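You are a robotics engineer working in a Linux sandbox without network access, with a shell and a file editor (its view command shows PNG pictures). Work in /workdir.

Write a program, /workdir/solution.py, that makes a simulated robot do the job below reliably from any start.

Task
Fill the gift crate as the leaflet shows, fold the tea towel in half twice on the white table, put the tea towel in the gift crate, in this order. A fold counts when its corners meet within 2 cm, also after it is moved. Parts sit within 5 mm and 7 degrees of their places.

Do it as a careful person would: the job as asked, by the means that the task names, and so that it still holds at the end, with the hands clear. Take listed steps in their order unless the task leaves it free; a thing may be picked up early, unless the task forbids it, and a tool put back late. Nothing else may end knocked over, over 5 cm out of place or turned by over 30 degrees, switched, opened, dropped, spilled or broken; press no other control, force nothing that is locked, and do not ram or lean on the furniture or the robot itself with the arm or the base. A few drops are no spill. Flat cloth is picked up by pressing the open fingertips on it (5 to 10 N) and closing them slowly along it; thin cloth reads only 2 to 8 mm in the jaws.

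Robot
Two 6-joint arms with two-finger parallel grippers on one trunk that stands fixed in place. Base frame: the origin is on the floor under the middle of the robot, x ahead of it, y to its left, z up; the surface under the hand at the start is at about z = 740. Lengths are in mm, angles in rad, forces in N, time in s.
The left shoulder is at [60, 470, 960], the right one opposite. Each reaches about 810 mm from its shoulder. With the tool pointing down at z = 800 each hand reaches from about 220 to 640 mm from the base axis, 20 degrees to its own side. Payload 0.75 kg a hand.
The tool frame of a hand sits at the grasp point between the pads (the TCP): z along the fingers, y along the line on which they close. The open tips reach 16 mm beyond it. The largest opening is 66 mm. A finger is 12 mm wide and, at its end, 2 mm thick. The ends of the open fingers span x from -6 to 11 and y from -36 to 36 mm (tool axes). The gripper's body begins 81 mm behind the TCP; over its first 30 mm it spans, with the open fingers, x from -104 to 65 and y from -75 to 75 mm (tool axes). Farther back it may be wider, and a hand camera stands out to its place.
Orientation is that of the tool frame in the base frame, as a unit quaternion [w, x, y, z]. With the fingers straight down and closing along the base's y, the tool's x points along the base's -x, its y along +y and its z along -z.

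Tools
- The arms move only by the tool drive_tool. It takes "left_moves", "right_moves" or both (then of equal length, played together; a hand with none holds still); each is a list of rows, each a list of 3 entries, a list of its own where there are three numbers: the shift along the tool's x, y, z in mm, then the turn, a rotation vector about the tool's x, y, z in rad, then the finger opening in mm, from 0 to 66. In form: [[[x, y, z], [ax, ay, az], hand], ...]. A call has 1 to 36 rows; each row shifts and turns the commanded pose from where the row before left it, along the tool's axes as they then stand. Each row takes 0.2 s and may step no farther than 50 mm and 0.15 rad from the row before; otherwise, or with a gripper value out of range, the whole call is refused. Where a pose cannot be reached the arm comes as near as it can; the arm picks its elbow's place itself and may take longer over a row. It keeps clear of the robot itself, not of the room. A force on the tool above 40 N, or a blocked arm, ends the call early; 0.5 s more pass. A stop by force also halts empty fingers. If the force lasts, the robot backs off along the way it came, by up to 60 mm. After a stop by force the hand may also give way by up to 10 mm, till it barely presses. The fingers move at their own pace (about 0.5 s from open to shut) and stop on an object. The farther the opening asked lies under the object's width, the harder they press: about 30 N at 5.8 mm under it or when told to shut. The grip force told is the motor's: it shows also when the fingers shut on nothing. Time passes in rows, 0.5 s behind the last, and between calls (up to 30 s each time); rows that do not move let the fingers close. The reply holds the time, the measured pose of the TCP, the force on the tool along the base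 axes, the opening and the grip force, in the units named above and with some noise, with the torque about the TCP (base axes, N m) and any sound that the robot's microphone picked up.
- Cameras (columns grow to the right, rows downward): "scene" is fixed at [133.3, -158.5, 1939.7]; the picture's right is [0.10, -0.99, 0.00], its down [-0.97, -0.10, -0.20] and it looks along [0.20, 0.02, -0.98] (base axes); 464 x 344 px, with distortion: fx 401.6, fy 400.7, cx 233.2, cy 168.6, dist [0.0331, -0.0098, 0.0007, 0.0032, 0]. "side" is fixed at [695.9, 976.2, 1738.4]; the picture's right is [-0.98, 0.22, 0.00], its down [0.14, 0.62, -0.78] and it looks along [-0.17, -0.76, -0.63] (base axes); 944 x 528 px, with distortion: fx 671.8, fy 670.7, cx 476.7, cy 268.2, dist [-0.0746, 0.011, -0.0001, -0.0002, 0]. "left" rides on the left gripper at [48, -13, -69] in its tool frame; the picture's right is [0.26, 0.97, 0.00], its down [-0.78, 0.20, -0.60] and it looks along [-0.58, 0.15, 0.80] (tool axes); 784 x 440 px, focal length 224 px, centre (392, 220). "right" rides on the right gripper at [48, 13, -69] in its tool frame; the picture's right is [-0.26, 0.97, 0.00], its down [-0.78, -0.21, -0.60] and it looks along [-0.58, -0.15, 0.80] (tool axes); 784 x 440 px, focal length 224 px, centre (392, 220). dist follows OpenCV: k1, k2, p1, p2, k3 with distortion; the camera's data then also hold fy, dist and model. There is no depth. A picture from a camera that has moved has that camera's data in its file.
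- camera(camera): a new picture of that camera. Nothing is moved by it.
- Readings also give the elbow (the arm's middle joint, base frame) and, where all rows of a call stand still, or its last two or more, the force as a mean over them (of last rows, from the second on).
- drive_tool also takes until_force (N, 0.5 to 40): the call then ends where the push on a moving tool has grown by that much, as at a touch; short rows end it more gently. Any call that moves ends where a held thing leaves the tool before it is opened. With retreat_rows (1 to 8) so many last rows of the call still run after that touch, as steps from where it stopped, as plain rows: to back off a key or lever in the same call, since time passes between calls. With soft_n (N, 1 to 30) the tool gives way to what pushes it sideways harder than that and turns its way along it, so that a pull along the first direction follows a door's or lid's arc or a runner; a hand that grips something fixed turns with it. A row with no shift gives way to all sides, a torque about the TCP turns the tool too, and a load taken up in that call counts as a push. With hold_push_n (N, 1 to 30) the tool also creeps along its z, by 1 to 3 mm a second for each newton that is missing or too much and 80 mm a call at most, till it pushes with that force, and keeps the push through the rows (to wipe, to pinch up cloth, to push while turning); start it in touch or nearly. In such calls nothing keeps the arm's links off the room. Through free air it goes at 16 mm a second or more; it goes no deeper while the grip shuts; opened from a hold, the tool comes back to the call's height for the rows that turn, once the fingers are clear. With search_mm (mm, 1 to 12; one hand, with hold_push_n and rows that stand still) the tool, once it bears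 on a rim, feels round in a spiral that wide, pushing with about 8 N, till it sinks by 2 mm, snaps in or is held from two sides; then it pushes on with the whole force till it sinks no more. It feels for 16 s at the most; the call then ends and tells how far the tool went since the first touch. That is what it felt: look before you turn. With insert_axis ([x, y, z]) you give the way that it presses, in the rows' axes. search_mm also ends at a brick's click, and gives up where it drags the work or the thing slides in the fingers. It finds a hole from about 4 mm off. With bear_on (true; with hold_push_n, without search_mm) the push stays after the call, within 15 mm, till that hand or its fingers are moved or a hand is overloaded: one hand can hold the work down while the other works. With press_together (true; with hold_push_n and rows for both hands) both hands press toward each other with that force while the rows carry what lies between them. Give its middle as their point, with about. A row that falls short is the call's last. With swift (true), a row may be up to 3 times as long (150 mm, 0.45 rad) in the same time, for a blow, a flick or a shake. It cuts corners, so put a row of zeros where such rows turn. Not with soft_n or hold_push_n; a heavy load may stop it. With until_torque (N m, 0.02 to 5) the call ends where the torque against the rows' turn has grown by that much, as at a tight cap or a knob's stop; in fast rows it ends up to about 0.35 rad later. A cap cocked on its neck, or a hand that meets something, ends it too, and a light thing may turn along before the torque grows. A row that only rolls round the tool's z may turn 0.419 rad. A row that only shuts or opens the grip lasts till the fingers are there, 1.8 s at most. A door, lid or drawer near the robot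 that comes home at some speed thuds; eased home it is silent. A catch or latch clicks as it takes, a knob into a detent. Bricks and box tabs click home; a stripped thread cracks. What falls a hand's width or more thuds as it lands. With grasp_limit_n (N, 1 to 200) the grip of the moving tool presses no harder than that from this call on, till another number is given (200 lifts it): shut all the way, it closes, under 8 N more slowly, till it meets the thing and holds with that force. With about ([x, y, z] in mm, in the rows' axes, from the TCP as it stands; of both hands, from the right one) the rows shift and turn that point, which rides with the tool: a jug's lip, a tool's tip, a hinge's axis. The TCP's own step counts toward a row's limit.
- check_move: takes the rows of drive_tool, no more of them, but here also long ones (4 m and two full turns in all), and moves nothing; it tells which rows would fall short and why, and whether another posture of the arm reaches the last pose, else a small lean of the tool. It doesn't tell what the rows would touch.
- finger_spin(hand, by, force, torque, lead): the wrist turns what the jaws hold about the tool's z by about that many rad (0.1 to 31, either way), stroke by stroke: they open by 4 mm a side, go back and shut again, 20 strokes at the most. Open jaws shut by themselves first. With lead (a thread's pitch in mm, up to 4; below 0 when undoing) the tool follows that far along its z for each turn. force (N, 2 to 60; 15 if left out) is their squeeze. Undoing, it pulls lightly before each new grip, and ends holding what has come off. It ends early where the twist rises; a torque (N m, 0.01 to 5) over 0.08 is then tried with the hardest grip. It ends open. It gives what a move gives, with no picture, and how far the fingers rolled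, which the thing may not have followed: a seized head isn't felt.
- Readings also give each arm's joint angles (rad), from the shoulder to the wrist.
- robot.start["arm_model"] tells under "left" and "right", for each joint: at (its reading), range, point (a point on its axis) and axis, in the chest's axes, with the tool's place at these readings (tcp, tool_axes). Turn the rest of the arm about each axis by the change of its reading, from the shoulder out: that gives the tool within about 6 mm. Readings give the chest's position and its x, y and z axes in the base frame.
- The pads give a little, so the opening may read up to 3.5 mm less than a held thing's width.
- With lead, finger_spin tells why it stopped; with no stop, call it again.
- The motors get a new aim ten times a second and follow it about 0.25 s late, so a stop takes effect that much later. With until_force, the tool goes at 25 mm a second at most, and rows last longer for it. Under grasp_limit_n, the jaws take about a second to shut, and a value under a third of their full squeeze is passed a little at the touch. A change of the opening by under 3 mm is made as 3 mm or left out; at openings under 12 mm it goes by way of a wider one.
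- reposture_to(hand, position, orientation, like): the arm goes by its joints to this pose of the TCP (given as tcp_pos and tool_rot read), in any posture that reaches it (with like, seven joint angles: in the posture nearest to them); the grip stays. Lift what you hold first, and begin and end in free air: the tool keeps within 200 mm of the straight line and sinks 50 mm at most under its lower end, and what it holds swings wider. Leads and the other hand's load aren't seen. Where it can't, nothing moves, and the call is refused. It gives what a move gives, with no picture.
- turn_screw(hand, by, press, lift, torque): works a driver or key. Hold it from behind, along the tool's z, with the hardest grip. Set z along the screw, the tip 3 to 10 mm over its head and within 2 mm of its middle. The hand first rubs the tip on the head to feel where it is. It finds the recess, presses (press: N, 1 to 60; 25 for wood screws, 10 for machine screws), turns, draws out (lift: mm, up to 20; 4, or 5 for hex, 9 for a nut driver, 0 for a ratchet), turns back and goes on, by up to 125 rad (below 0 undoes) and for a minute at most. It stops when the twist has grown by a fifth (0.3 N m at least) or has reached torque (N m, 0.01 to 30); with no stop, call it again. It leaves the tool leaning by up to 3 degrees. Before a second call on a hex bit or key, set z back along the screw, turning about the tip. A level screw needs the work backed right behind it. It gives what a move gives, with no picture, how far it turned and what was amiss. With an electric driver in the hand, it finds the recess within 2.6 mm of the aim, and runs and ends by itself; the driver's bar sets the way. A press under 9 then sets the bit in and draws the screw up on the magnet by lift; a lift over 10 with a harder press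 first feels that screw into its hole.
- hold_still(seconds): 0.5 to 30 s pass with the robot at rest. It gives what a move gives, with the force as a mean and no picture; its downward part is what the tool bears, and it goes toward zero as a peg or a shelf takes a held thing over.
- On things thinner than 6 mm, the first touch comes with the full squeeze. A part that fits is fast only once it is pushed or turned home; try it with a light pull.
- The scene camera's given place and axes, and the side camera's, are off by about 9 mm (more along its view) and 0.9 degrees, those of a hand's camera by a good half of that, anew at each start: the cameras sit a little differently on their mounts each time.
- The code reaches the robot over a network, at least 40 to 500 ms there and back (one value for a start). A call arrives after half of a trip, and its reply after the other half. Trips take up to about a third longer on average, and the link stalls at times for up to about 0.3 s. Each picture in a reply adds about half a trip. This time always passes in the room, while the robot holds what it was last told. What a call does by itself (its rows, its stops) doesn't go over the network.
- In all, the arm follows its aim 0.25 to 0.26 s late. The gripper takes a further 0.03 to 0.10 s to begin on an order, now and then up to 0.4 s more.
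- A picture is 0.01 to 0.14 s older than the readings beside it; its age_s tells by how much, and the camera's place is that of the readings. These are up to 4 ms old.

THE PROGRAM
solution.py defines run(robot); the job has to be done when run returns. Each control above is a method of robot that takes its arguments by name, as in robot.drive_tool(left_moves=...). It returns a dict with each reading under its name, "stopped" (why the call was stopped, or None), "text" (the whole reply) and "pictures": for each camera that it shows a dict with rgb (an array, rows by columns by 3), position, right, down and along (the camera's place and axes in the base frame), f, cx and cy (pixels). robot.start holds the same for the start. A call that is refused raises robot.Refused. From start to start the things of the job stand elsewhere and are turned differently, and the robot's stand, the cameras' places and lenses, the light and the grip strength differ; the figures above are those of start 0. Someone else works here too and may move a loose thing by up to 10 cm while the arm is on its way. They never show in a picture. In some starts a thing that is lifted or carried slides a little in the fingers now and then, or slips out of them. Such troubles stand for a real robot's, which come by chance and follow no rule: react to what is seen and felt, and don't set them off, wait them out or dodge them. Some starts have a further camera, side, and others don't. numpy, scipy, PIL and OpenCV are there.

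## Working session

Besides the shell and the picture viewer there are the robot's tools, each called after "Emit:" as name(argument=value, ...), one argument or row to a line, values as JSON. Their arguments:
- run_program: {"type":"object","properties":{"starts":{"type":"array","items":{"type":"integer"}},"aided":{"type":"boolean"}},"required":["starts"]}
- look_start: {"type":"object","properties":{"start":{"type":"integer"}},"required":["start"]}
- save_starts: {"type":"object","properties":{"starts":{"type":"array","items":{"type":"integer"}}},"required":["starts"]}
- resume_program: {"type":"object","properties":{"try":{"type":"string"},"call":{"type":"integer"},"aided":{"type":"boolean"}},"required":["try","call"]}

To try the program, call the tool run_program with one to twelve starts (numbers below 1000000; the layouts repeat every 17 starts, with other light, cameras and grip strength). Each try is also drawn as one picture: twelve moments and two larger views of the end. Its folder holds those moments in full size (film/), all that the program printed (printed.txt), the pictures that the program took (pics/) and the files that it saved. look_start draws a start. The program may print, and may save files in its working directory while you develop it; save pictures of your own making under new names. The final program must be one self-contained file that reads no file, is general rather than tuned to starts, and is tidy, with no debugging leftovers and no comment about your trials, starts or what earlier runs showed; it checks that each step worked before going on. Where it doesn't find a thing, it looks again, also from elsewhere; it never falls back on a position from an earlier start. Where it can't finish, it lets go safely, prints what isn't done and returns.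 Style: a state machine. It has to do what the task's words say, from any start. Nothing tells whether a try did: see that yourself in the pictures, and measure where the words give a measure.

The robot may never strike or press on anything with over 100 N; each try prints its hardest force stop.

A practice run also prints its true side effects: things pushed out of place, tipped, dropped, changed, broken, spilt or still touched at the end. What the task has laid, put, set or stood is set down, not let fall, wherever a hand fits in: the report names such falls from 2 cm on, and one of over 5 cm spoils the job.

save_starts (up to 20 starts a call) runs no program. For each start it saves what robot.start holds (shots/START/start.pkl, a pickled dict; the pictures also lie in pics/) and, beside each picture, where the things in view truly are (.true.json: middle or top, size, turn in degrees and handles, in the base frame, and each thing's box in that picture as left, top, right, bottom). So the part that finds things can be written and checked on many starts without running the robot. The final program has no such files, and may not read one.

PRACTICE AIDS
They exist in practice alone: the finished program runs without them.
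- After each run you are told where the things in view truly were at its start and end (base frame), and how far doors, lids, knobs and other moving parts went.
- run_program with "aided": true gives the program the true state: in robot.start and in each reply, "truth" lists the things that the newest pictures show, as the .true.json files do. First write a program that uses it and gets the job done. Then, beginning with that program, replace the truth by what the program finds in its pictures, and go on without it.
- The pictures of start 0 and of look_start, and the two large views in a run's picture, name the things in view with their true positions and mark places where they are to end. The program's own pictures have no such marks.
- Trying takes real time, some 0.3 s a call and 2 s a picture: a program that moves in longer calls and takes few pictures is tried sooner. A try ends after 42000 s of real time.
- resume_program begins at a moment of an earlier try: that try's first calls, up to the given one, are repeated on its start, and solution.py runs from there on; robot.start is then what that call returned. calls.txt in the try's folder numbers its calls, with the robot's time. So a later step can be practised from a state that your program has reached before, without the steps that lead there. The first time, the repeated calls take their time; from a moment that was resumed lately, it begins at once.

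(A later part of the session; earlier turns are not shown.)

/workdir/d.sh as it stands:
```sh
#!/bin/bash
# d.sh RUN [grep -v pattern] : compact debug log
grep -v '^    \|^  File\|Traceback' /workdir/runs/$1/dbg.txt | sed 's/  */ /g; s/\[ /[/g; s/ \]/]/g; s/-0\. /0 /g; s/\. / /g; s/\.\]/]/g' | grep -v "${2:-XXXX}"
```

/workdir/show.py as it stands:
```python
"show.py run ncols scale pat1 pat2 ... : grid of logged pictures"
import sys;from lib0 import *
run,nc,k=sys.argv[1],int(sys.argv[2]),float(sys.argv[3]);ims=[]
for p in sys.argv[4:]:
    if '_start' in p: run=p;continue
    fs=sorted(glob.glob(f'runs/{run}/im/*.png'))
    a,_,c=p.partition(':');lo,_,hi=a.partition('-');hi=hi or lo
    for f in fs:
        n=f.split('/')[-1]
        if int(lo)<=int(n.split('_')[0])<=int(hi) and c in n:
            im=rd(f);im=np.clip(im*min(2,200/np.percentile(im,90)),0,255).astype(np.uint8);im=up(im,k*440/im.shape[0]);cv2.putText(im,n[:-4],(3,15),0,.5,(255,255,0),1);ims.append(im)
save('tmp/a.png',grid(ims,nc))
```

View /workdir/tmp/a.png

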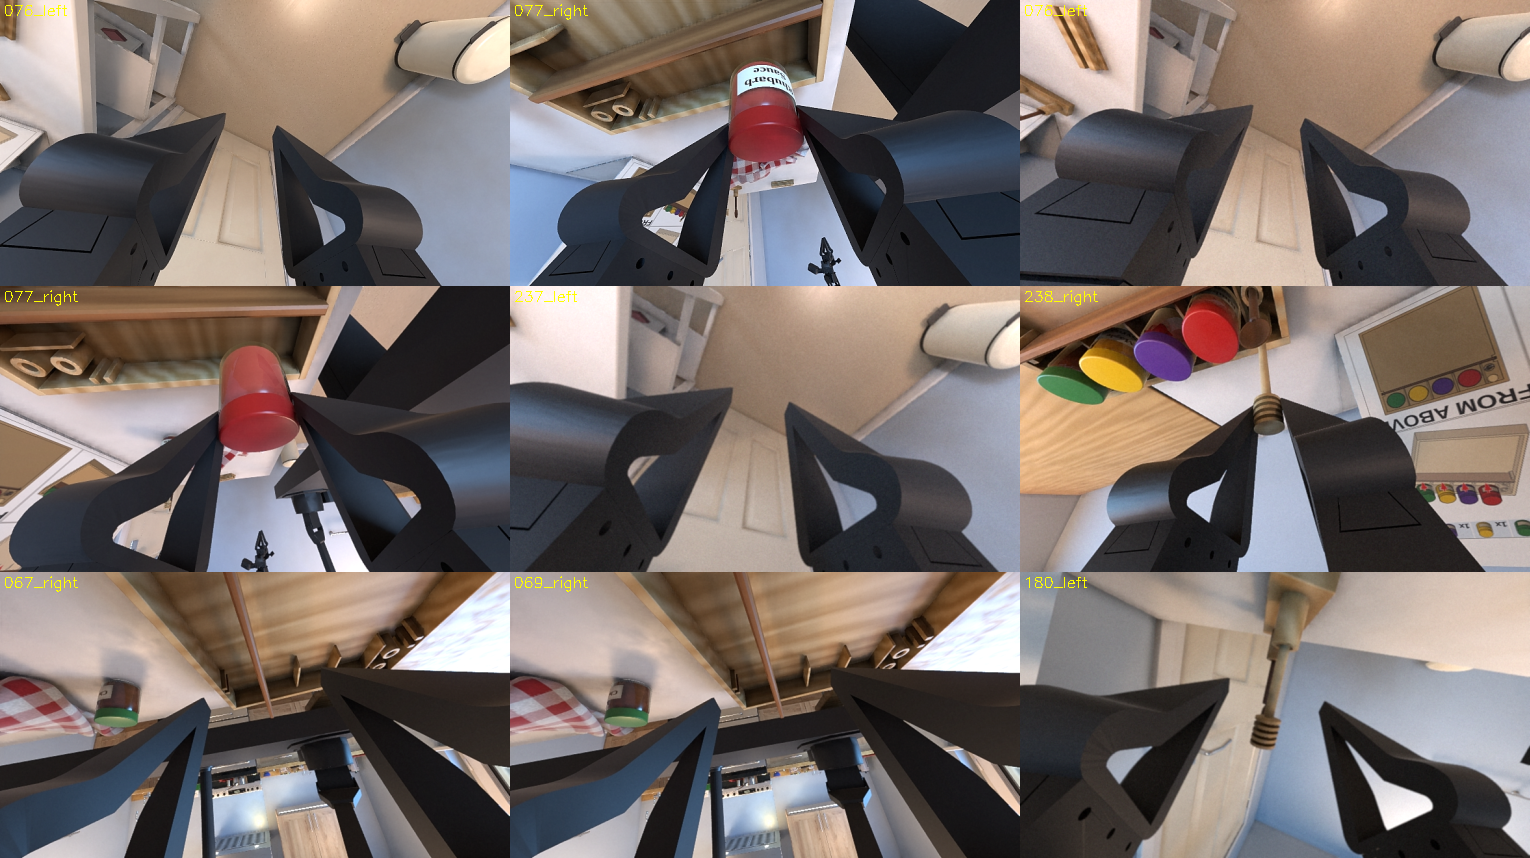

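```bash
cd /workdir && ./d.sh 010_start27 'rec \| off \|==' | sed -n '/pick div/,/verify div/p' | cut -c1-150; for s in 20 21 25 27; do ./d.sh 010_start$s | grep 'verify' | cut -c1-150; done;  ./d.sh 010_start25 'rec \| off \|==' | sed -n '/pick spoon/,$p' | cut -c1-130; python3 show.py 010_start27 3 0.65 55-72:right
```

```text
[25 46s] pick divider left [67 0 23]/35/w6
[27 51s] sight divider 54 0.7 [-1.4 0.4 -2 -1.5 0.2 -0.2] err [-0.2 -4.5 -2 -0.7 1.5 0]
[29 53s] sight divider 50 0.75 [0.8 2.3 1.9 3.9 -0.2 0.2] err [0.5 -6.9 -0.1 -0.6 2.4 0]
[32 57s] sight divider 64 0.58 [-0.9 -1 -0.7 -0.9 0 -0] err [0.7 -5.6 -0.9 -0.6 1.5 0]
[34 61s] closed 5.2 [-1.2 -0.5 0.3 0.2 -0.2 -0.1]
[36 62s] load divider 4.8 33 0.7 [0 -1.2 0.1 -2.9 1.6 0.4] err [-0.6 -3.6 1.2 -0.3 2.1 1]
[36 62s] hand over [-1 0 27]/15/w6 3.4 [360 -50 880] 1.57 3.14
[36 62s] route left [502, 374, 250, 14, 12]
[38 71s] load divider 4.8 35 0.92 [0 1.3 0 3.1 -1 -0.4] err [-3.5 -5.9 -0.2 -0.5 3.7 3]
[40 76s] sight divider 78 0.79 [-0.8 1.3 -1 -3.3 -0.5 0.5] err [-1.3 -5.1 0.7 0 6.8 3]
[43 79s] sight divider 93 0.63 [-0.2 1.2 2.6 1.7 1 -0.1] err [0.1 -6 4.3 -0.2 5.3 4]
[45 83s] closed 5.2 [0 0.7 -2 0.1 0.1 0.3]
[47 86s] place divider 1.23
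[49 91s] load divider 4.8 27 0.53 [0 0.6 -0.1 -1.1 -0.6 0.4] err [0.3 -1.9 3.2 0.6 1.1 1]
[49 91s] crate 28 0.83 [0.8 0.4 0.6 0.1 -0.1 0]
[53 96s] load divider 4.8 27 0.66 [0 0 0 -0.2 0.1 0] err [-0.9 -2.1 3.6 0.1 0.6 1]
[53 96s] crate 22 0.84 [0.1 0 0.2 0.1 -0.1 0.1]
[59 117s] load divider 5.2 27 0.51 [0 0.1 0 0.2 2.1 0.5] err [-0.3 -1.1 3.5 1.1 2.2 6]
[59 117s] thread 2.05 [0.4 1.9 0.6 0 0.3 0.3] [3.3 2.5 0.7] [-8.1 -0.5 22 1 6]
[60 119s] sink 0 [0.3 -0.4 16.3 -0.1 -0.2 0.4] [-2.9 -0.1 19.1]
[61 120s] sink 0 [-0.1 0.2 7.5 0.2 -0.1 0.1] [-2.6 2.3 20.6]
[62 122s] sink 0 [-0.2 0.1 1.8 -0.1 0.2 0.2] [-5.7 0.3 18.3]
[63 123s] sink 0 [-0.3 0.2 1.6 -0.3 -0.3 0.1] [-0.5 1.7 13.4]
[66 127s] crate 68 0.83 [0.8 6.1 0.2 0.1 0 -0.9]
[66 127s] verify divider 77 0.47 [1.5 -2.2 1 -0.2 0 1] true [-10.1 -0.7 17 1 8]
[63 88s] verify divider 72 0.41 [2.6 -5 -1.3 -0.1 -0.7 -0.2] true [1.2 0 0 0 0]
[88 115s] verify red jar 36 0.81 [0 1.5 0.4 0.4 0.2 0] true [0.5 1.2 -0.5 -83 0]
[79 108s] verify divider 72 0.45 [2.4 -1.4 1.1 -0.9 -0.3 -0.3] true [-1.4 0.2 0 0 0]
[107 140s] verify red jar 36 0.76 [-1.8 0.3 -0.9 -0.9 -0.1 0] true [-3.2 -0.2 -0.5 66 0]
[65 105s] verify divider 66 0.45 [0.7 2.3 -0.8 0.5 -0.5 0.1] true [1 -0.3 0 0 0]
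[90 137s] verify red jar 36 0.9 [0.3 -1.8 -0.5 -1.3 0 0.1] true [0.1 -1.9 -0.5 -36 0]
[116 171s] verify purple jar 36 0.86 [-2.2 2.7 -0.1 0.2 -0.5 -0] true [-1.3 3.2 -0.5 21 0]
[142 205s] verify yellow jar 36 0.89 [0.2 -0.6 0 -1.6 -0.3 0.1] true [0.1 -0.2 -0.5 -43 0]
[169 241s] verify green jar 36 0.85 [1.6 0.7 -0.3 -0.4 0.3 -0] true [2.2 0.6 -0.5 -75 0]
[210 296s] verify spoon 42 0.51 [0.6 0.5 -0.5 0.6 0 0.9] true [-0.5 0.8 0.1 0 0]
[66 127s] verify divider 77 0.47 [1.5 -2.2 1 -0.2 0 1] true [-10.1 -0.7 17 1 8]
[96 177s] verify red jar 36 0.09 [0.6 -1.5 0.5 0 0 -0] true [-2.4 -24.9 -0.5 -66 0]
[123 221s] verify purple jar 36 0.91 [1.1 2.8 0.9 0.7 -0.2 -0.1] true [-0.3 1.1 -0.5 35 0]
[149 262s] verify yellow jar 36 0.8 [1 3 0.6 0.3 0.1 -0.1] true [-0.6 1.8 -0.5 -73 0]
[175 303s] verify green jar 36 0.89 [-0.1 0.9 0.1 0.9 -0.2 -0] true [-1.1 0.5 -0.5 74 0]
[169 241s] pick spoon left [5 1 39]/65/w7
[171 248s] sight spoon 45 0.55 [-2.5 3.5 -1.2 -0.7 -0.5 0.1] err [3.9 0.2 -1.3 -0.1 0.8 0]
[173 250s] sight spoon 52 0.58 [0.4 0.7 -1.8 0.9 -0.3 -0.6] err [4.6 -0.3 -3 -0.7 0.8 0]
[176 253s] sight spoon 64 0.5 [-0.1 -0.2 -0.1 0.5 -0.2 -0] err [4.4 -0.3 -3 -0.7 1.2 0]
[178 256s] closed 5.5 [0.3 -1 -1.4 -0.4 0.1 0.2]
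[180 257s] load spoon 5.5 54 0.67 [-6 0.5 6.3 0.4 6.4 -0.7] err [6 -8.1 -1.6 1.1 5 1]
[180 257s] hand over [3 0 81]/25/w4 4.07 [360 -50 880] -2.36 3.14
[180 257s] route left [288, 249, 94, 7]
[182 263s] load spoon 5.5 32 0.73 [2.3 -0.5 -0.6 -1.1 -9.5 1.1] err [0.1 -2.6 -0.4 1.2 9.1 4]
[184 266s] sight spoon 44 0.68 [2.4 1.6 -2.9 0.5 -3.9 -2] err [0.4 -0.2 -3.7 -0.6 5.3 4]
[186 268s] sight spoon 45 0.62 [-1.3 -1.8 1.9 -0.1 -0.3 -1.6] err [1 -2.1 -0.5 -2.1 5.1 4]
[189 270s] sight spoon 50 0.65 [0.1 -0.3 -0.2 0.1 -0.1 -1.3] err [1.3 -2.3 -0.7 -3.5 5 4]
[191 274s] closed 3.0 [2.6 0.1 -0.3 0.2 0 -0.4]
[193 276s] place spoon 0.42
[195 279s] load spoon 3.0 34 0.8 [-0.6 0.2 1.2 -0.4 0.7 0.2] err [1.2 -3.3 -0.2 0.4 1.1 1]
[195 279s] crate 64 0.72 [0.5 1.2 -1.1 -0.1 0 0.1]
[199 283s] load spoon 3.0 37 0.81 [0.8 0.1 1.8 -0.2 2.7 0.2] err [0.6 -5.1 -2.5 -0.3 2.7 0]
[199 283s] crate 59 0.64 [0.4 0.6 -0.5 0 0 0]
[203 288s] sink 0 [-0.9 -0.8 25.9 -0.2 0.1 -0] [0.3 -0.2 1.4]
[204 289s] sink 0 [0.7 -1.5 24.3 0.3 -0.2 -0.4] [-1 -1.2 5.7]
[205 290s] sink 1 [-0.9 -1.5 19.2 -0.4 0.2 0.3] [-3.7 -1.6 0.6]
[206 292s] sink 0 [1 -0.2 5 0 0 -0.3] [-0.2 -0.3 2.5]
[207 293s] sink 0 [0 0.3 -2.4 0 0 -0.1] [0.2 -0.9 2.9]
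[210 296s] crate 76 0.56 [0.8 0.5 -0.7 0 0.1 0.1]
[210 296s] verify spoon 42 0.51 [0.6 0.5 -0.5 0.6 0 0.9] true [-0.5 0.8 0.1 0 0]
[210 296s] pick dipper left [5 0 39]/65/w7
[212 301s] sight dipper 52 0.49 [7.5 -6.8 -0.8 0.3 0 0.1] err [9.2 -0.4 -0.3 0 0.3 0]
[214 303s] sight dipper 58 0.42 [-3.6 3.4 0.2 -0.2 -0.2 0.3] err [4.3 -0.9 -0.1 0 0.2 0]
[217 305s] sight dipper 65 0.57 [1.4 0.2 0.5 0 0.5 0.1] err [5 0.3 0.4 0 0.4 0]
[219 308s] closed 5.5 [-0.7 -0.8 -0.9 -0.1 -0.4 -0.3]
[221 310s] load dipper 5.5 35 0.66 [1.2 0.1 -0.5 -0.2 -1.9 0.1] err [4 -2 -2.6 0 1.6 0]
[221 310s] hand over [3 0 81]/25/w19 4.01 [360 -50 880] -2.09 3.14
[223 316s] load dipper 5.5 24 0.8 [0.6 -0.2 -1.7 0.1 -3.2 -0.3] err [1.6 -0.6 1 0 2.8 3]
[225 319s] sight dipper 44 0.74 [0.2 -4.8 -4.7 0.5 -4.5 -0.1] err [5.6 -2.9 -3.8 0 2.3 3]
[227 321s] sight dipper 43 0.57 [-2.8 4.1 2.8 -0.8 -1.1 0.2] err [0.9 -3.2 0.2 0 3.1 3]
[229 323s] sight dipper 50 0.49 [0.5 -0.1 -0.4 0.1 0 -0.1] err [1.2 -2.9 -0.2 0 3.1 3]
[232 327s] closed 17.5 [0.7 0.4 -1.4 -0.3 -0.3 -0.1]
[234 330s] place dipper 0.35
[234 330s] route right [35, 34, 29, 7]
[236 334s] load dipper 17.5 39 0.83 [-1.4 -1 4.4 0.5 -4.2 -0.4] err [7.2 -7.7 -2.7 0 3.8 1]
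[236 334s] crate 82 0.37 [0.7 -0.1 0 0 0.2 -0]
[236 334s] TROUBLE PLACE the crate is not where it was
[243 340s] load dipper 17.5 37 0.93 [-0.3 0 -0.7 -1.2 5.9 0.5] err [2.8 -6.5 -2.1 0 2.2 1]
KeyError: <<run_path>.Crate object at 0x7f18185e9010>
```

View /workdir/tmp/a.png

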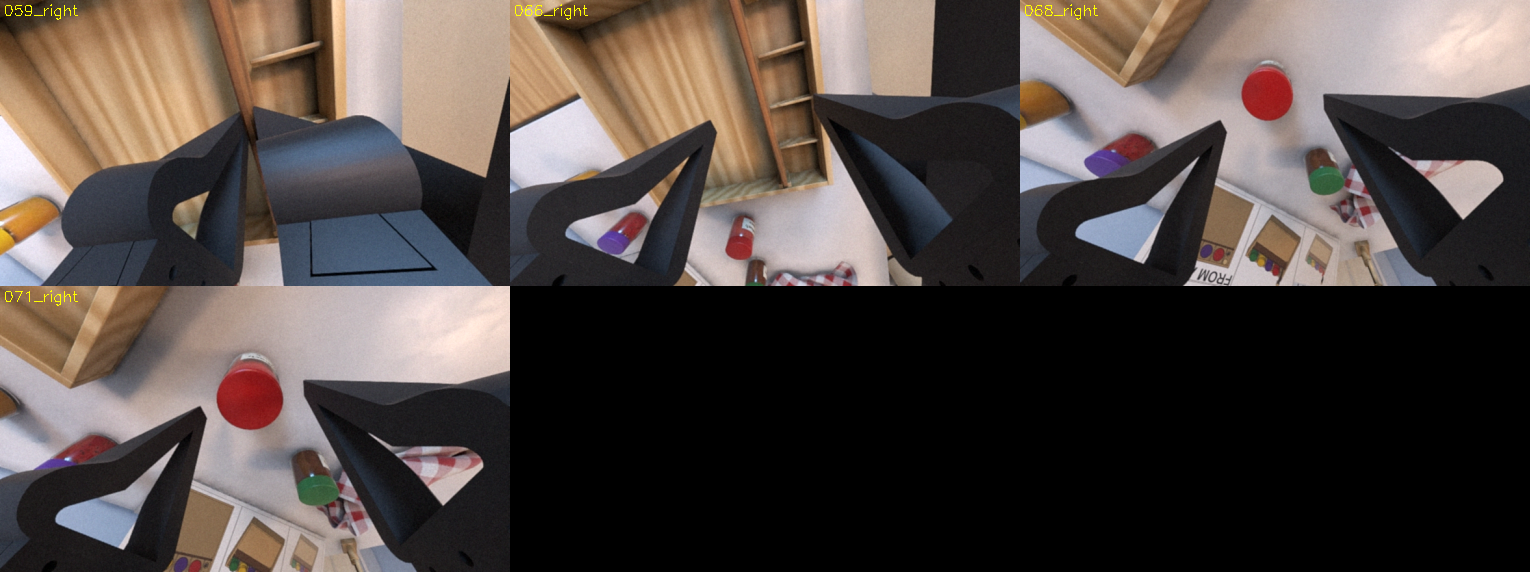

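```bash
cd /workdir && wc -l src/* exp/*.py && cat build.sh
```

```text
   175 src/a_geom.py
   236 src/b_view.py
   205 src/c_arm.py
   199 src/d_rig.py
   216 src/e_models.py
   180 src/f_plan.py
   218 src/g_bench.py
   290 src/h_fill.py
   270 src/i_towel.py
    66 src/j_job.py
    22 exp/aid.py
    84 exp/core0.py
    35 exp/crate0.py
    49 exp/dev.py
    46 exp/e1.py
    23 exp/e2.py
    16 exp/e3.py
     7 exp/e4.py
    13 exp/e5.py
    22 exp/e6.py
     3 exp/full.py
    42 exp/logger.py
    11 exp/v1.py
    24 exp/v2.py
  2452 total
#!/bin/bash
# build.sh -> final solution (drops lines marked "# DEV"); build.sh exp/a.py ... -> dev build with logger
cd /workdir
if [ $# -eq 0 ]; then cat src/*.py | grep -v '# DEV$' > solution.py; else cat src/*.py exp/dev.py "$@" exp/logger.py > solution.py; fi
python3 -c "import solution"
```

```bash
cd /workdir && cat src/a_geom.py src/b_view.py
```

```text
import collections
import contextlib
import enum
import functools
import itertools
import math

import cv2
import numpy as np
from scipy import ndimage
from scipy.optimize import least_squares
from scipy.spatial import ConvexHull
from scipy.spatial.transform import Rotation

cv2.setNumThreads(1)

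# --------------------------------------------------------------------------
# Geometry. Poses are 4x4 matrices, lengths mm, angles rad.
# --------------------------------------------------------------------------

DEG = math.pi / 180
EX, EY, UP = np.eye(3)
TOOL_DOWN = np.diag([-1.0, 1.0, -1.0])


def vec(*v):
    return np.array(v, float)


def norm(v):
    return float(np.linalg.norm(v))


def unit(v):
    v = np.asarray(v, float)
    return v / (np.linalg.norm(v, axis=-1, keepdims=True) + 1e-12)


def wrap(angle, period=2 * math.pi):
    return (angle + period / 2) % period - period / 2


def ramp(x, zero, one):
    return np.clip((x - zero) / (one - zero), 0, 1)


def heading(v):
    return math.atan2(v[1], v[0])


def toward(angle):
    return vec(math.cos(angle), math.sin(angle), 0)


def at_height(p, z):
    return vec(p[0], p[1], z)


def rot(v):
    return cv2.Rodrigues(np.asarray(v, float))[0]


def rotvec(R):
    return Rotation.from_matrix(R).as_rotvec()


def pose(p=(0, 0, 0), R=np.eye(3)):
    T = np.eye(4)
    T[:3, :3], T[:3, 3] = R, p
    return T


def level(p, yaw=0.0):
    return pose(p, rot(yaw * UP))


def twist(x):
    return pose(x[:3], rot(x[3:6]))


def inv(T):
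    return pose(-T[:3, :3].T @ T[:3, 3], T[:3, :3].T)


def apply(T, points):
    return np.asarray(points, float) @ T[:3, :3].T + T[:3, 3]


def shifted(T, d):
    return pose(T[:3, 3] + d, T[:3, :3])


def nudged(T, x):
    """T shifted by x[:3] and turned about its own origin by x[3:], both in base axes."""
    return pose(T[:3, 3] + x[:3], rot(x[3:6]) @ T[:3, :3])


def gap(A, B):
    """The nudge that takes A to B."""
    return np.r_[B[:3, 3] - A[:3, 3], rotvec(B[:3, :3] @ A[:3, :3].T)]


def downward(yaw, lean=0.0, lean_to=None):
    """Tool axes: fingers down, camera looking toward yaw, tips leaning toward lean_to."""
    lean_to = yaw if lean_to is None else lean_to
    return rot(-lean * toward(lean_to + math.pi / 2)) @ rot(yaw * UP) @ TOOL_DOWN


def tool_yaw(T):
    """The yaw that `downward` takes to give these axes."""
    R = T[:3, :3] @ TOOL_DOWN
    return math.atan2(R[1, 0] - R[0, 1], R[0, 0] + R[1, 1])


def box(lo, hi):
    return np.array(list(itertools.product(*zip(lo, hi))), float)


def cylinder(radius, low, high, sides=16):
    ring = [radius * (1 + 3.3 / sides ** 2) * toward(2 * math.pi * i / sides) for i in range(sides)]
    return np.array([p + z * UP for z in (low, high) for p in ring])


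def ellipsoid(radii, height):
    rings = [cylinder(math.cos(a), math.sin(a), -math.sin(a), 12) for a in vec(11, 33, 55, 77) * DEG]
    return np.vstack(rings) * radii + height * UP


def pieces(a, b, length):
    """The line from a to b cut into short edges, as an array (n, 2, 3)."""
    a, b = np.asarray(a, float), np.asarray(b, float)
    p = np.linspace(a, b, max(1, round(norm(b - a) / length)) + 1)
    return np.stack([p[:-1], p[1:]], 1)


class Solid:
    """Convex parts, each given by its corners."""

    def __init__(self, *parts):
        self.parts = [np.asarray(part, float) for part in parts]
        self.planes, self.ridges, self.flanks = [], [], []
        for part in self.parts:
            hull = ConvexHull(part)
            bends = [(i, j, k) for (i, k), j in np.ndenumerate(hull.neighbors)
                     if i < j and hull.equations[i, :3] @ hull.equations[j, :3] < 0.9999]
            self.planes.append(np.unique(hull.equations.round(4), axis=0))
            self.ridges.append(np.array([part[np.delete(hull.simplices[i], k)] for i, _, k in bends]))
            self.flanks.append(np.array([hull.equations[[i, j]] for i, j, _ in bends]))
        points = np.vstack(self.parts + [pieces(a, b, max(9, norm(b - a) / 30))[:, 0] for a, b in np.concatenate(self.ridges)])
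        self.points = points[np.unique((points / 4).round(), axis=0, return_index=True)[1]]
        self.low, self.high = points.min(0), points.max(0)

    def silhouette(self, index, eye):
        """The edges that bound a part as seen from the eye, each with the part on its left."""
        facing = self.flanks[index] @ np.r_[eye, 1] > 0
        edges = self.ridges[index][facing[:, 0] != facing[:, 1]]
        side = np.cross(edges[:, 0] - eye, edges[:, 1] - eye) @ (self.parts[index].mean(0) - eye)
        return np.where(side[:, None, None] < 0, edges, edges[:, ::-1])

    def distance(self, points, far):
        """How near some points come, up to `far`; below zero where they are inside."""
        points = points[((points > self.low - abs(far)) & (points < self.high + abs(far))).all(1)]
        if not len(points):
            return far
        return min(far, *((planes[:, :3] @ points.T + planes[:, 3:]).max(0).min() for planes in self.planes))


def clearance(solid, T, others, far=30.0):
    """The gap between a solid at T and other solids with their poses, up to `far`."""
    for other, place in others:
        relative = inv(place) @ T
        points = apply(relative, solid.points)
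        if (points.min(0) < other.high + abs(far)).all() and (points.max(0) > other.low - abs(far)).all():
            far = solid.distance(apply(inv(relative), other.points), other.distance(points, far))
    return far


# --------------------------------------------------------------------------
# Pictures, and fitting the edges of a model to them
# --------------------------------------------------------------------------

TABLE = 740.0
# Direction (degrees) in the plane of log red and log blue over green, its tolerance, and full strength.
HUES = {"red": (2, 13, 0.7), "purple": (66, 18, 0.5), "yellow": (-83, 11, 0.6), "green": (-148, 25, 0.4),
        "wood": (-50, 24, 0.24), "checks": (0, 20, 0.26)}


def camera_pose(picture):
    axes = np.column_stack([picture["right"], picture["down"], picture["along"]])
    return pose(picture["position"], Rotation.from_matrix(axes).as_matrix())


def sample(image, pixels, outside=0):
    """Bilinear lookup of an image at an array of pixel places."""
    flat = np.clip(np.nan_to_num(pixels), -1e4, 1e4).astype(np.float32).reshape(-1, 2)
    padded = np.pad(flat, ((0, 512 - len(flat) % 512), (0, 0))).reshape(-1, 512, 2)
    values = cv2.remap(image, padded, None, cv2.INTER_LINEAR, borderValue=(outside,) * 4)
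    values = values.reshape((-1,) + image.shape[2:])[:len(flat)]
    return values.reshape(np.shape(pixels)[:-1] + image.shape[2:])


class View:
    """A picture with its camera. `hidden` marks what the robot itself covers."""

    def __init__(self, picture, T=None):
        self.rgb = np.asarray(picture["rgb"], np.float32)
        self.T = camera_pose(picture) if T is None else T
        self.focal = vec(picture["f"], picture.get("fy", picture["f"]))
        self.centre = vec(picture["cx"], picture["cy"]) - 0.5
        self.dist = np.asarray(picture.get("dist", np.zeros(5)), float)
        self.hidden = np.zeros(self.rgb.shape[:2], np.uint8)

    @property
    def eye(self):
        return self.T[:3, 3]

    def project(self, points):
        c = (np.asarray(points, float) - self.eye) @ self.T[:3, :3]
        u = np.clip(c[..., :2] / np.maximum(c[..., 2:], 1e-3), -30, 30)
        if self.dist.any():
            k1, k2, p1, p2, k3 = self.dist
            x, y = u[..., :1], u[..., 1:]
            r = np.minimum(x * x + y * y, 1.5)
            skew = np.concatenate([2 * p1 * x * y + p2 * (r + 2 * x * x),
                                   p1 * (r + 2 * y * y) + 2 * p2 * x * y], -1)
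            u = u * (1 + r * (k1 + r * (k2 + r * k3))) + skew
        return u * self.focal + self.centre

    def rays(self, pixels):
        u = (np.asarray(pixels, float) - self.centre) / self.focal
        if self.dist.any():
            u = cv2.undistortPoints(u.reshape(-1, 1, 2), np.eye(3), self.dist).reshape(u.shape)
        return unit(np.concatenate([u, np.ones_like(u[..., :1])], -1) @ self.T[:3, :3].T)

    def on_plane(self, pixels, point, normal=UP):
        d = self.rays(pixels)
        return self.eye + d * (((point - self.eye) @ normal) / (d @ normal))[..., None]

    def on_level(self, pixels, z):
        return self.on_plane(pixels, z * UP)

    def shows(self, points):
        return sample(self.hidden, self.project(points), outside=255) == 0

    def cover(self, parts, margin=0):
        """A mask of the pixels that convex parts take up."""
        mask = np.zeros_like(self.hidden)
        for part in parts:
            depth = (part - self.eye) @ self.T[:3, 2] - 8
            front, back = depth > 0, depth <= 0
            share = depth[front, None] / (depth[front, None] - depth[back])
            cuts = part[front, None] + share[..., None] * (part[back] - part[front, None])
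            if front.any():
                pixels = self.project(np.vstack([part[front], cuts.reshape(-1, 3)]))
                hull = cv2.convexHull(np.round(pixels).astype(np.int32))
                cv2.fillConvexPoly(mask, hull, 255)
                cv2.polylines(mask, [hull], True, 255, 2 * margin + 1)
        return mask

    def shades(self):
        """Log colours, counted from the white of the table."""
        spots = floor_plan((260, -250), (620, 400), 6, TABLE).reshape(-1, 3)
        colours = sample(self.rgb, self.project(spots[self.shows(spots)]))
        if len(colours) < 500:
            colours = self.rgb[self.hidden == 0][::20]
        palest = colours.min(1)
        white = np.median(colours[palest >= np.percentile(palest, 65)], 0)
        return np.log(cv2.GaussianBlur(self.rgb, (0, 0), 0.6) / white + np.float32(0.04))

    def likeness(self, colour, where=...):
        """For each pixel, from 0 to 1, how much it has one of the HUES."""
        (hue, width, strength), shades = HUES[colour], self.shades[where]
        red, blue = (shades[..., i] - shades[..., 1] for i in (0, 2))
        off = abs(wrap(np.arctan2(blue, red) - hue * DEG)) / DEG
        return ramp(off, 1.6 * width, width) * ramp(np.hypot(red, blue), 0.4 * strength, strength)

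    def read(self, image, points):
        """The values of an image of this view at points, not a number where they are out of sight."""
        return sample(np.where(self.hidden, np.nan, image).astype(np.float32), self.project(points), np.nan)


def floor_plan(low, high, cell, z):
    """A level grid of points; the first index runs along x."""
    x, y = np.meshgrid(np.arange(low[0], high[0], cell), np.arange(low[1], high[1], cell), indexing="ij")
    return np.stack([x, y, np.full(x.shape, z)], -1).astype(float)


def behind_boxes(eye, points, boxes):
    """Which points are covered, seen from the eye, by axis-parallel boxes (low, high corner)."""
    boxes = np.asarray(boxes, float)
    d = (eye - points)[:, None] + 1e-9
    t0 = (boxes[:, 0] + 0.15 - points[:, None]) / d
    t1 = (boxes[:, 1] - 0.15 - points[:, None]) / d
    enter, leave = np.minimum(t0, t1).max(-1), np.maximum(t0, t1).min(-1)
    return ((enter < leave) & (leave > 0) & (enter < 1)).any(1)


def arc(centre, radius, count, first=0.0, last=2 * math.pi):
    """Short edges along a level circle, anticlockwise."""
    angles = np.linspace(first, last, count + 1)
    radius = radius * (1 + (angles[1] - angles[0]) ** 2 / 11)
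    p = np.asarray(centre, float) + radius * np.array([toward(a) for a in angles])
    return np.stack([p[:-1], p[1:]], 1)


# How the colour left of an edge differs from that on its right.
ANY = vec(0, 0, 0)
LIGHTER = vec(0.4, 0.4, 0.2)
DARKER = -LIGHTER
WARMER = vec(1.2, 0.3, -1.5)


class EdgeFit:
    """Finds the parameters that lay a model's edges onto those in a picture.

    `edges(x)` gives the edges (n, 2, 3) for parameters x, and `spread` is how far x may
    lie from zero. The result is `x`, its information matrix `info`, and the `share` of
    the `count` edges in sight that lie on an edge of the picture.
    """

    def __init__(self, view, edges, tones, spread, contrast=0.03):
        self.view, self.edges, self.contrast = view, edges, contrast
        self.spread = np.asarray(spread, float)
        self.x = np.zeros(len(spread))
        self.tones = np.broadcast_to(tones, (len(edges(self.x)), 3))
        self.info = np.zeros((len(spread),) * 2)
        self.share, self.count, self.score = 0.0, 0, 0.0
        self.random = np.random.default_rng(0)
        for scale in (1.0, 0.3):
            if not self.measure(scale):
                return
            self.search(scale)
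        for _ in range(2):
            if not self.measure(0.0):
                return
            self.refine()

    def measure(self, scale):
        """Edge strength across each edge in sight, and how the edge moves with x."""
        view, edges = self.view, self.edges(self.x)
        ends = view.project(edges)
        along = ends[:, 1] - ends[:, 0]
        use = view.shows(edges).all(1) & view.shows(edges.mean(1)) & (np.hypot(*along.T) > 0.7)
        self.used, self.count = use, int(use.sum())
        if self.count < 5:
            self.share = 0.0
            return False
        ends, along = ends[use], along[use]
        left = unit(along[:, ::-1] * (1, -1))
        moved = [view.project(self.edges(self.x + d)[use]).mean(1) for d in np.diag(self.spread * 1e-3)]
        self.slope = ((np.array(moved) - ends.mean(1)) * left).sum(-1).T / 1e-3
        self.reach = int(np.clip(3 * scale * np.linalg.norm(self.slope, axis=1).max(), 0, 70)) + 7
        spots = ends[:, :1] + np.linspace(0.1, 0.9, 7)[:, None] * along[:, None]
        offsets = np.arange(-self.reach, self.reach + 0.1, 0.5)
        spots = spots[:, :, None] + offsets[:, None] * left[:, None, None]
        colours = sample(view.rgb, spots).mean(1)
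        covered = ndimage.maximum_filter1d(sample(view.hidden, spots, outside=255).max(1), 7) > 0
        level = ndimage.uniform_filter1d(colours.mean(-1), 41, mode="nearest") + 20
        change = 2 * ndimage.gaussian_filter1d(colours, 1.5, axis=1, order=1) / level[..., None]
        tones = self.tones[use]
        signed = np.einsum("ikc,ic->ik", change, tones)
        either = np.hypot(change @ LIGHTER, change @ WARMER)
        self.strength = np.where(tones.any(1)[:, None], np.maximum(signed, 0), either) * ~covered
        self.covered = covered
        return True

    def search(self, scale):
        """Annealed random search for the best overall match."""
        merit = self.strength ** 2 / (self.strength ** 2 + (2 * self.contrast) ** 2)
        merit = (merit - 0.7 * ndimage.uniform_filter1d(merit, 25, mode="nearest")) * ~self.covered
        here = self.x / self.spread
        stiffness = self.slope.T @ self.slope / self.count
        rows = np.arange(self.count) * merit.shape[1]
        tries = self.random.normal(size=(4000, len(here))) * scale * 1.2
        tries[0] = 0
        for blur in (4.0, 2.5, 1.6, 1.0, 0.6):
            blur = min(blur, self.reach / 8)
            field = ndimage.gaussian_filter1d(ndimage.maximum_filter1d(merit, 2 * int(blur) + 1), 1.5 * blur)
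            jitter = np.linalg.cholesky(np.linalg.inv(stiffness / (0.5 * blur) ** 2 + np.eye(len(here)) * 9))
            for _ in range(2):
                index = np.clip(2 * (tries @ self.slope.T + self.reach) + 0.5, 0, merit.shape[1] - 1)
                score = field.ravel()[index.astype(int) + rows].mean(1) - 0.003 * ((here + tries) ** 2).sum(1)
                best = tries[np.argsort(-score)[:100]]
                offspring = np.repeat(best, 10, 0)
                tries = np.vstack([best, offspring + self.random.normal(size=offspring.shape) @ jitter.T])
        self.x = (here + best[0]) * self.spread

    def refine(self):
        """Robust least squares on the nearest strong edge."""
        s, rows = self.strength, np.arange(self.count)
        offsets = np.arange(s.shape[1]) / 2 - self.reach
        peaks = (s >= np.roll(s, 1, 1)) & (s > np.roll(s, -1, 1))
        k = np.clip((s * peaks * np.exp(-offsets ** 2 / 8)).argmax(1), 1, s.shape[1] - 2)
        before, top, after = s[rows, k - 1], s[rows, k], s[rows, k + 1]
        found = offsets[k] + np.clip(0.25 * (after - before) / (2 * top - before - after + 1e-9), -0.3, 0.3)
        trust = top ** 2 / (top ** 2 + self.contrast ** 2)
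        # Blur lets a thing seem to swell or shrink, which is one more unknown.
        slope, here = np.c_[self.slope, np.full(self.count, 0.3)], np.r_[self.x / self.spread, 0]
        step = np.zeros(len(here))
        for width in (2.0, 1.2, 0.8, 0.6):
            weight = trust / (1 + ((found - slope @ step) / width) ** 2) ** 2 / 0.5 ** 2
            info = (slope.T * weight) @ slope
            step = np.linalg.solve(info + np.eye(len(here)), slope.T @ (weight * found) - here)
        self.x = (here + step)[:-1] * self.spread
        info = info - np.outer(info[-1], info[-1]) / (info[-1, -1] + 1)
        self.info = info[:-1, :-1] / np.outer(self.spread, self.spread)
        self.miss = found - slope @ step
        self.matched = (abs(self.miss) < 1.0) & (top > 0.6 * self.contrast)
        self.share = float(self.matched.mean())
        self.score = float((trust * np.exp(-self.miss ** 2)).mean())
```

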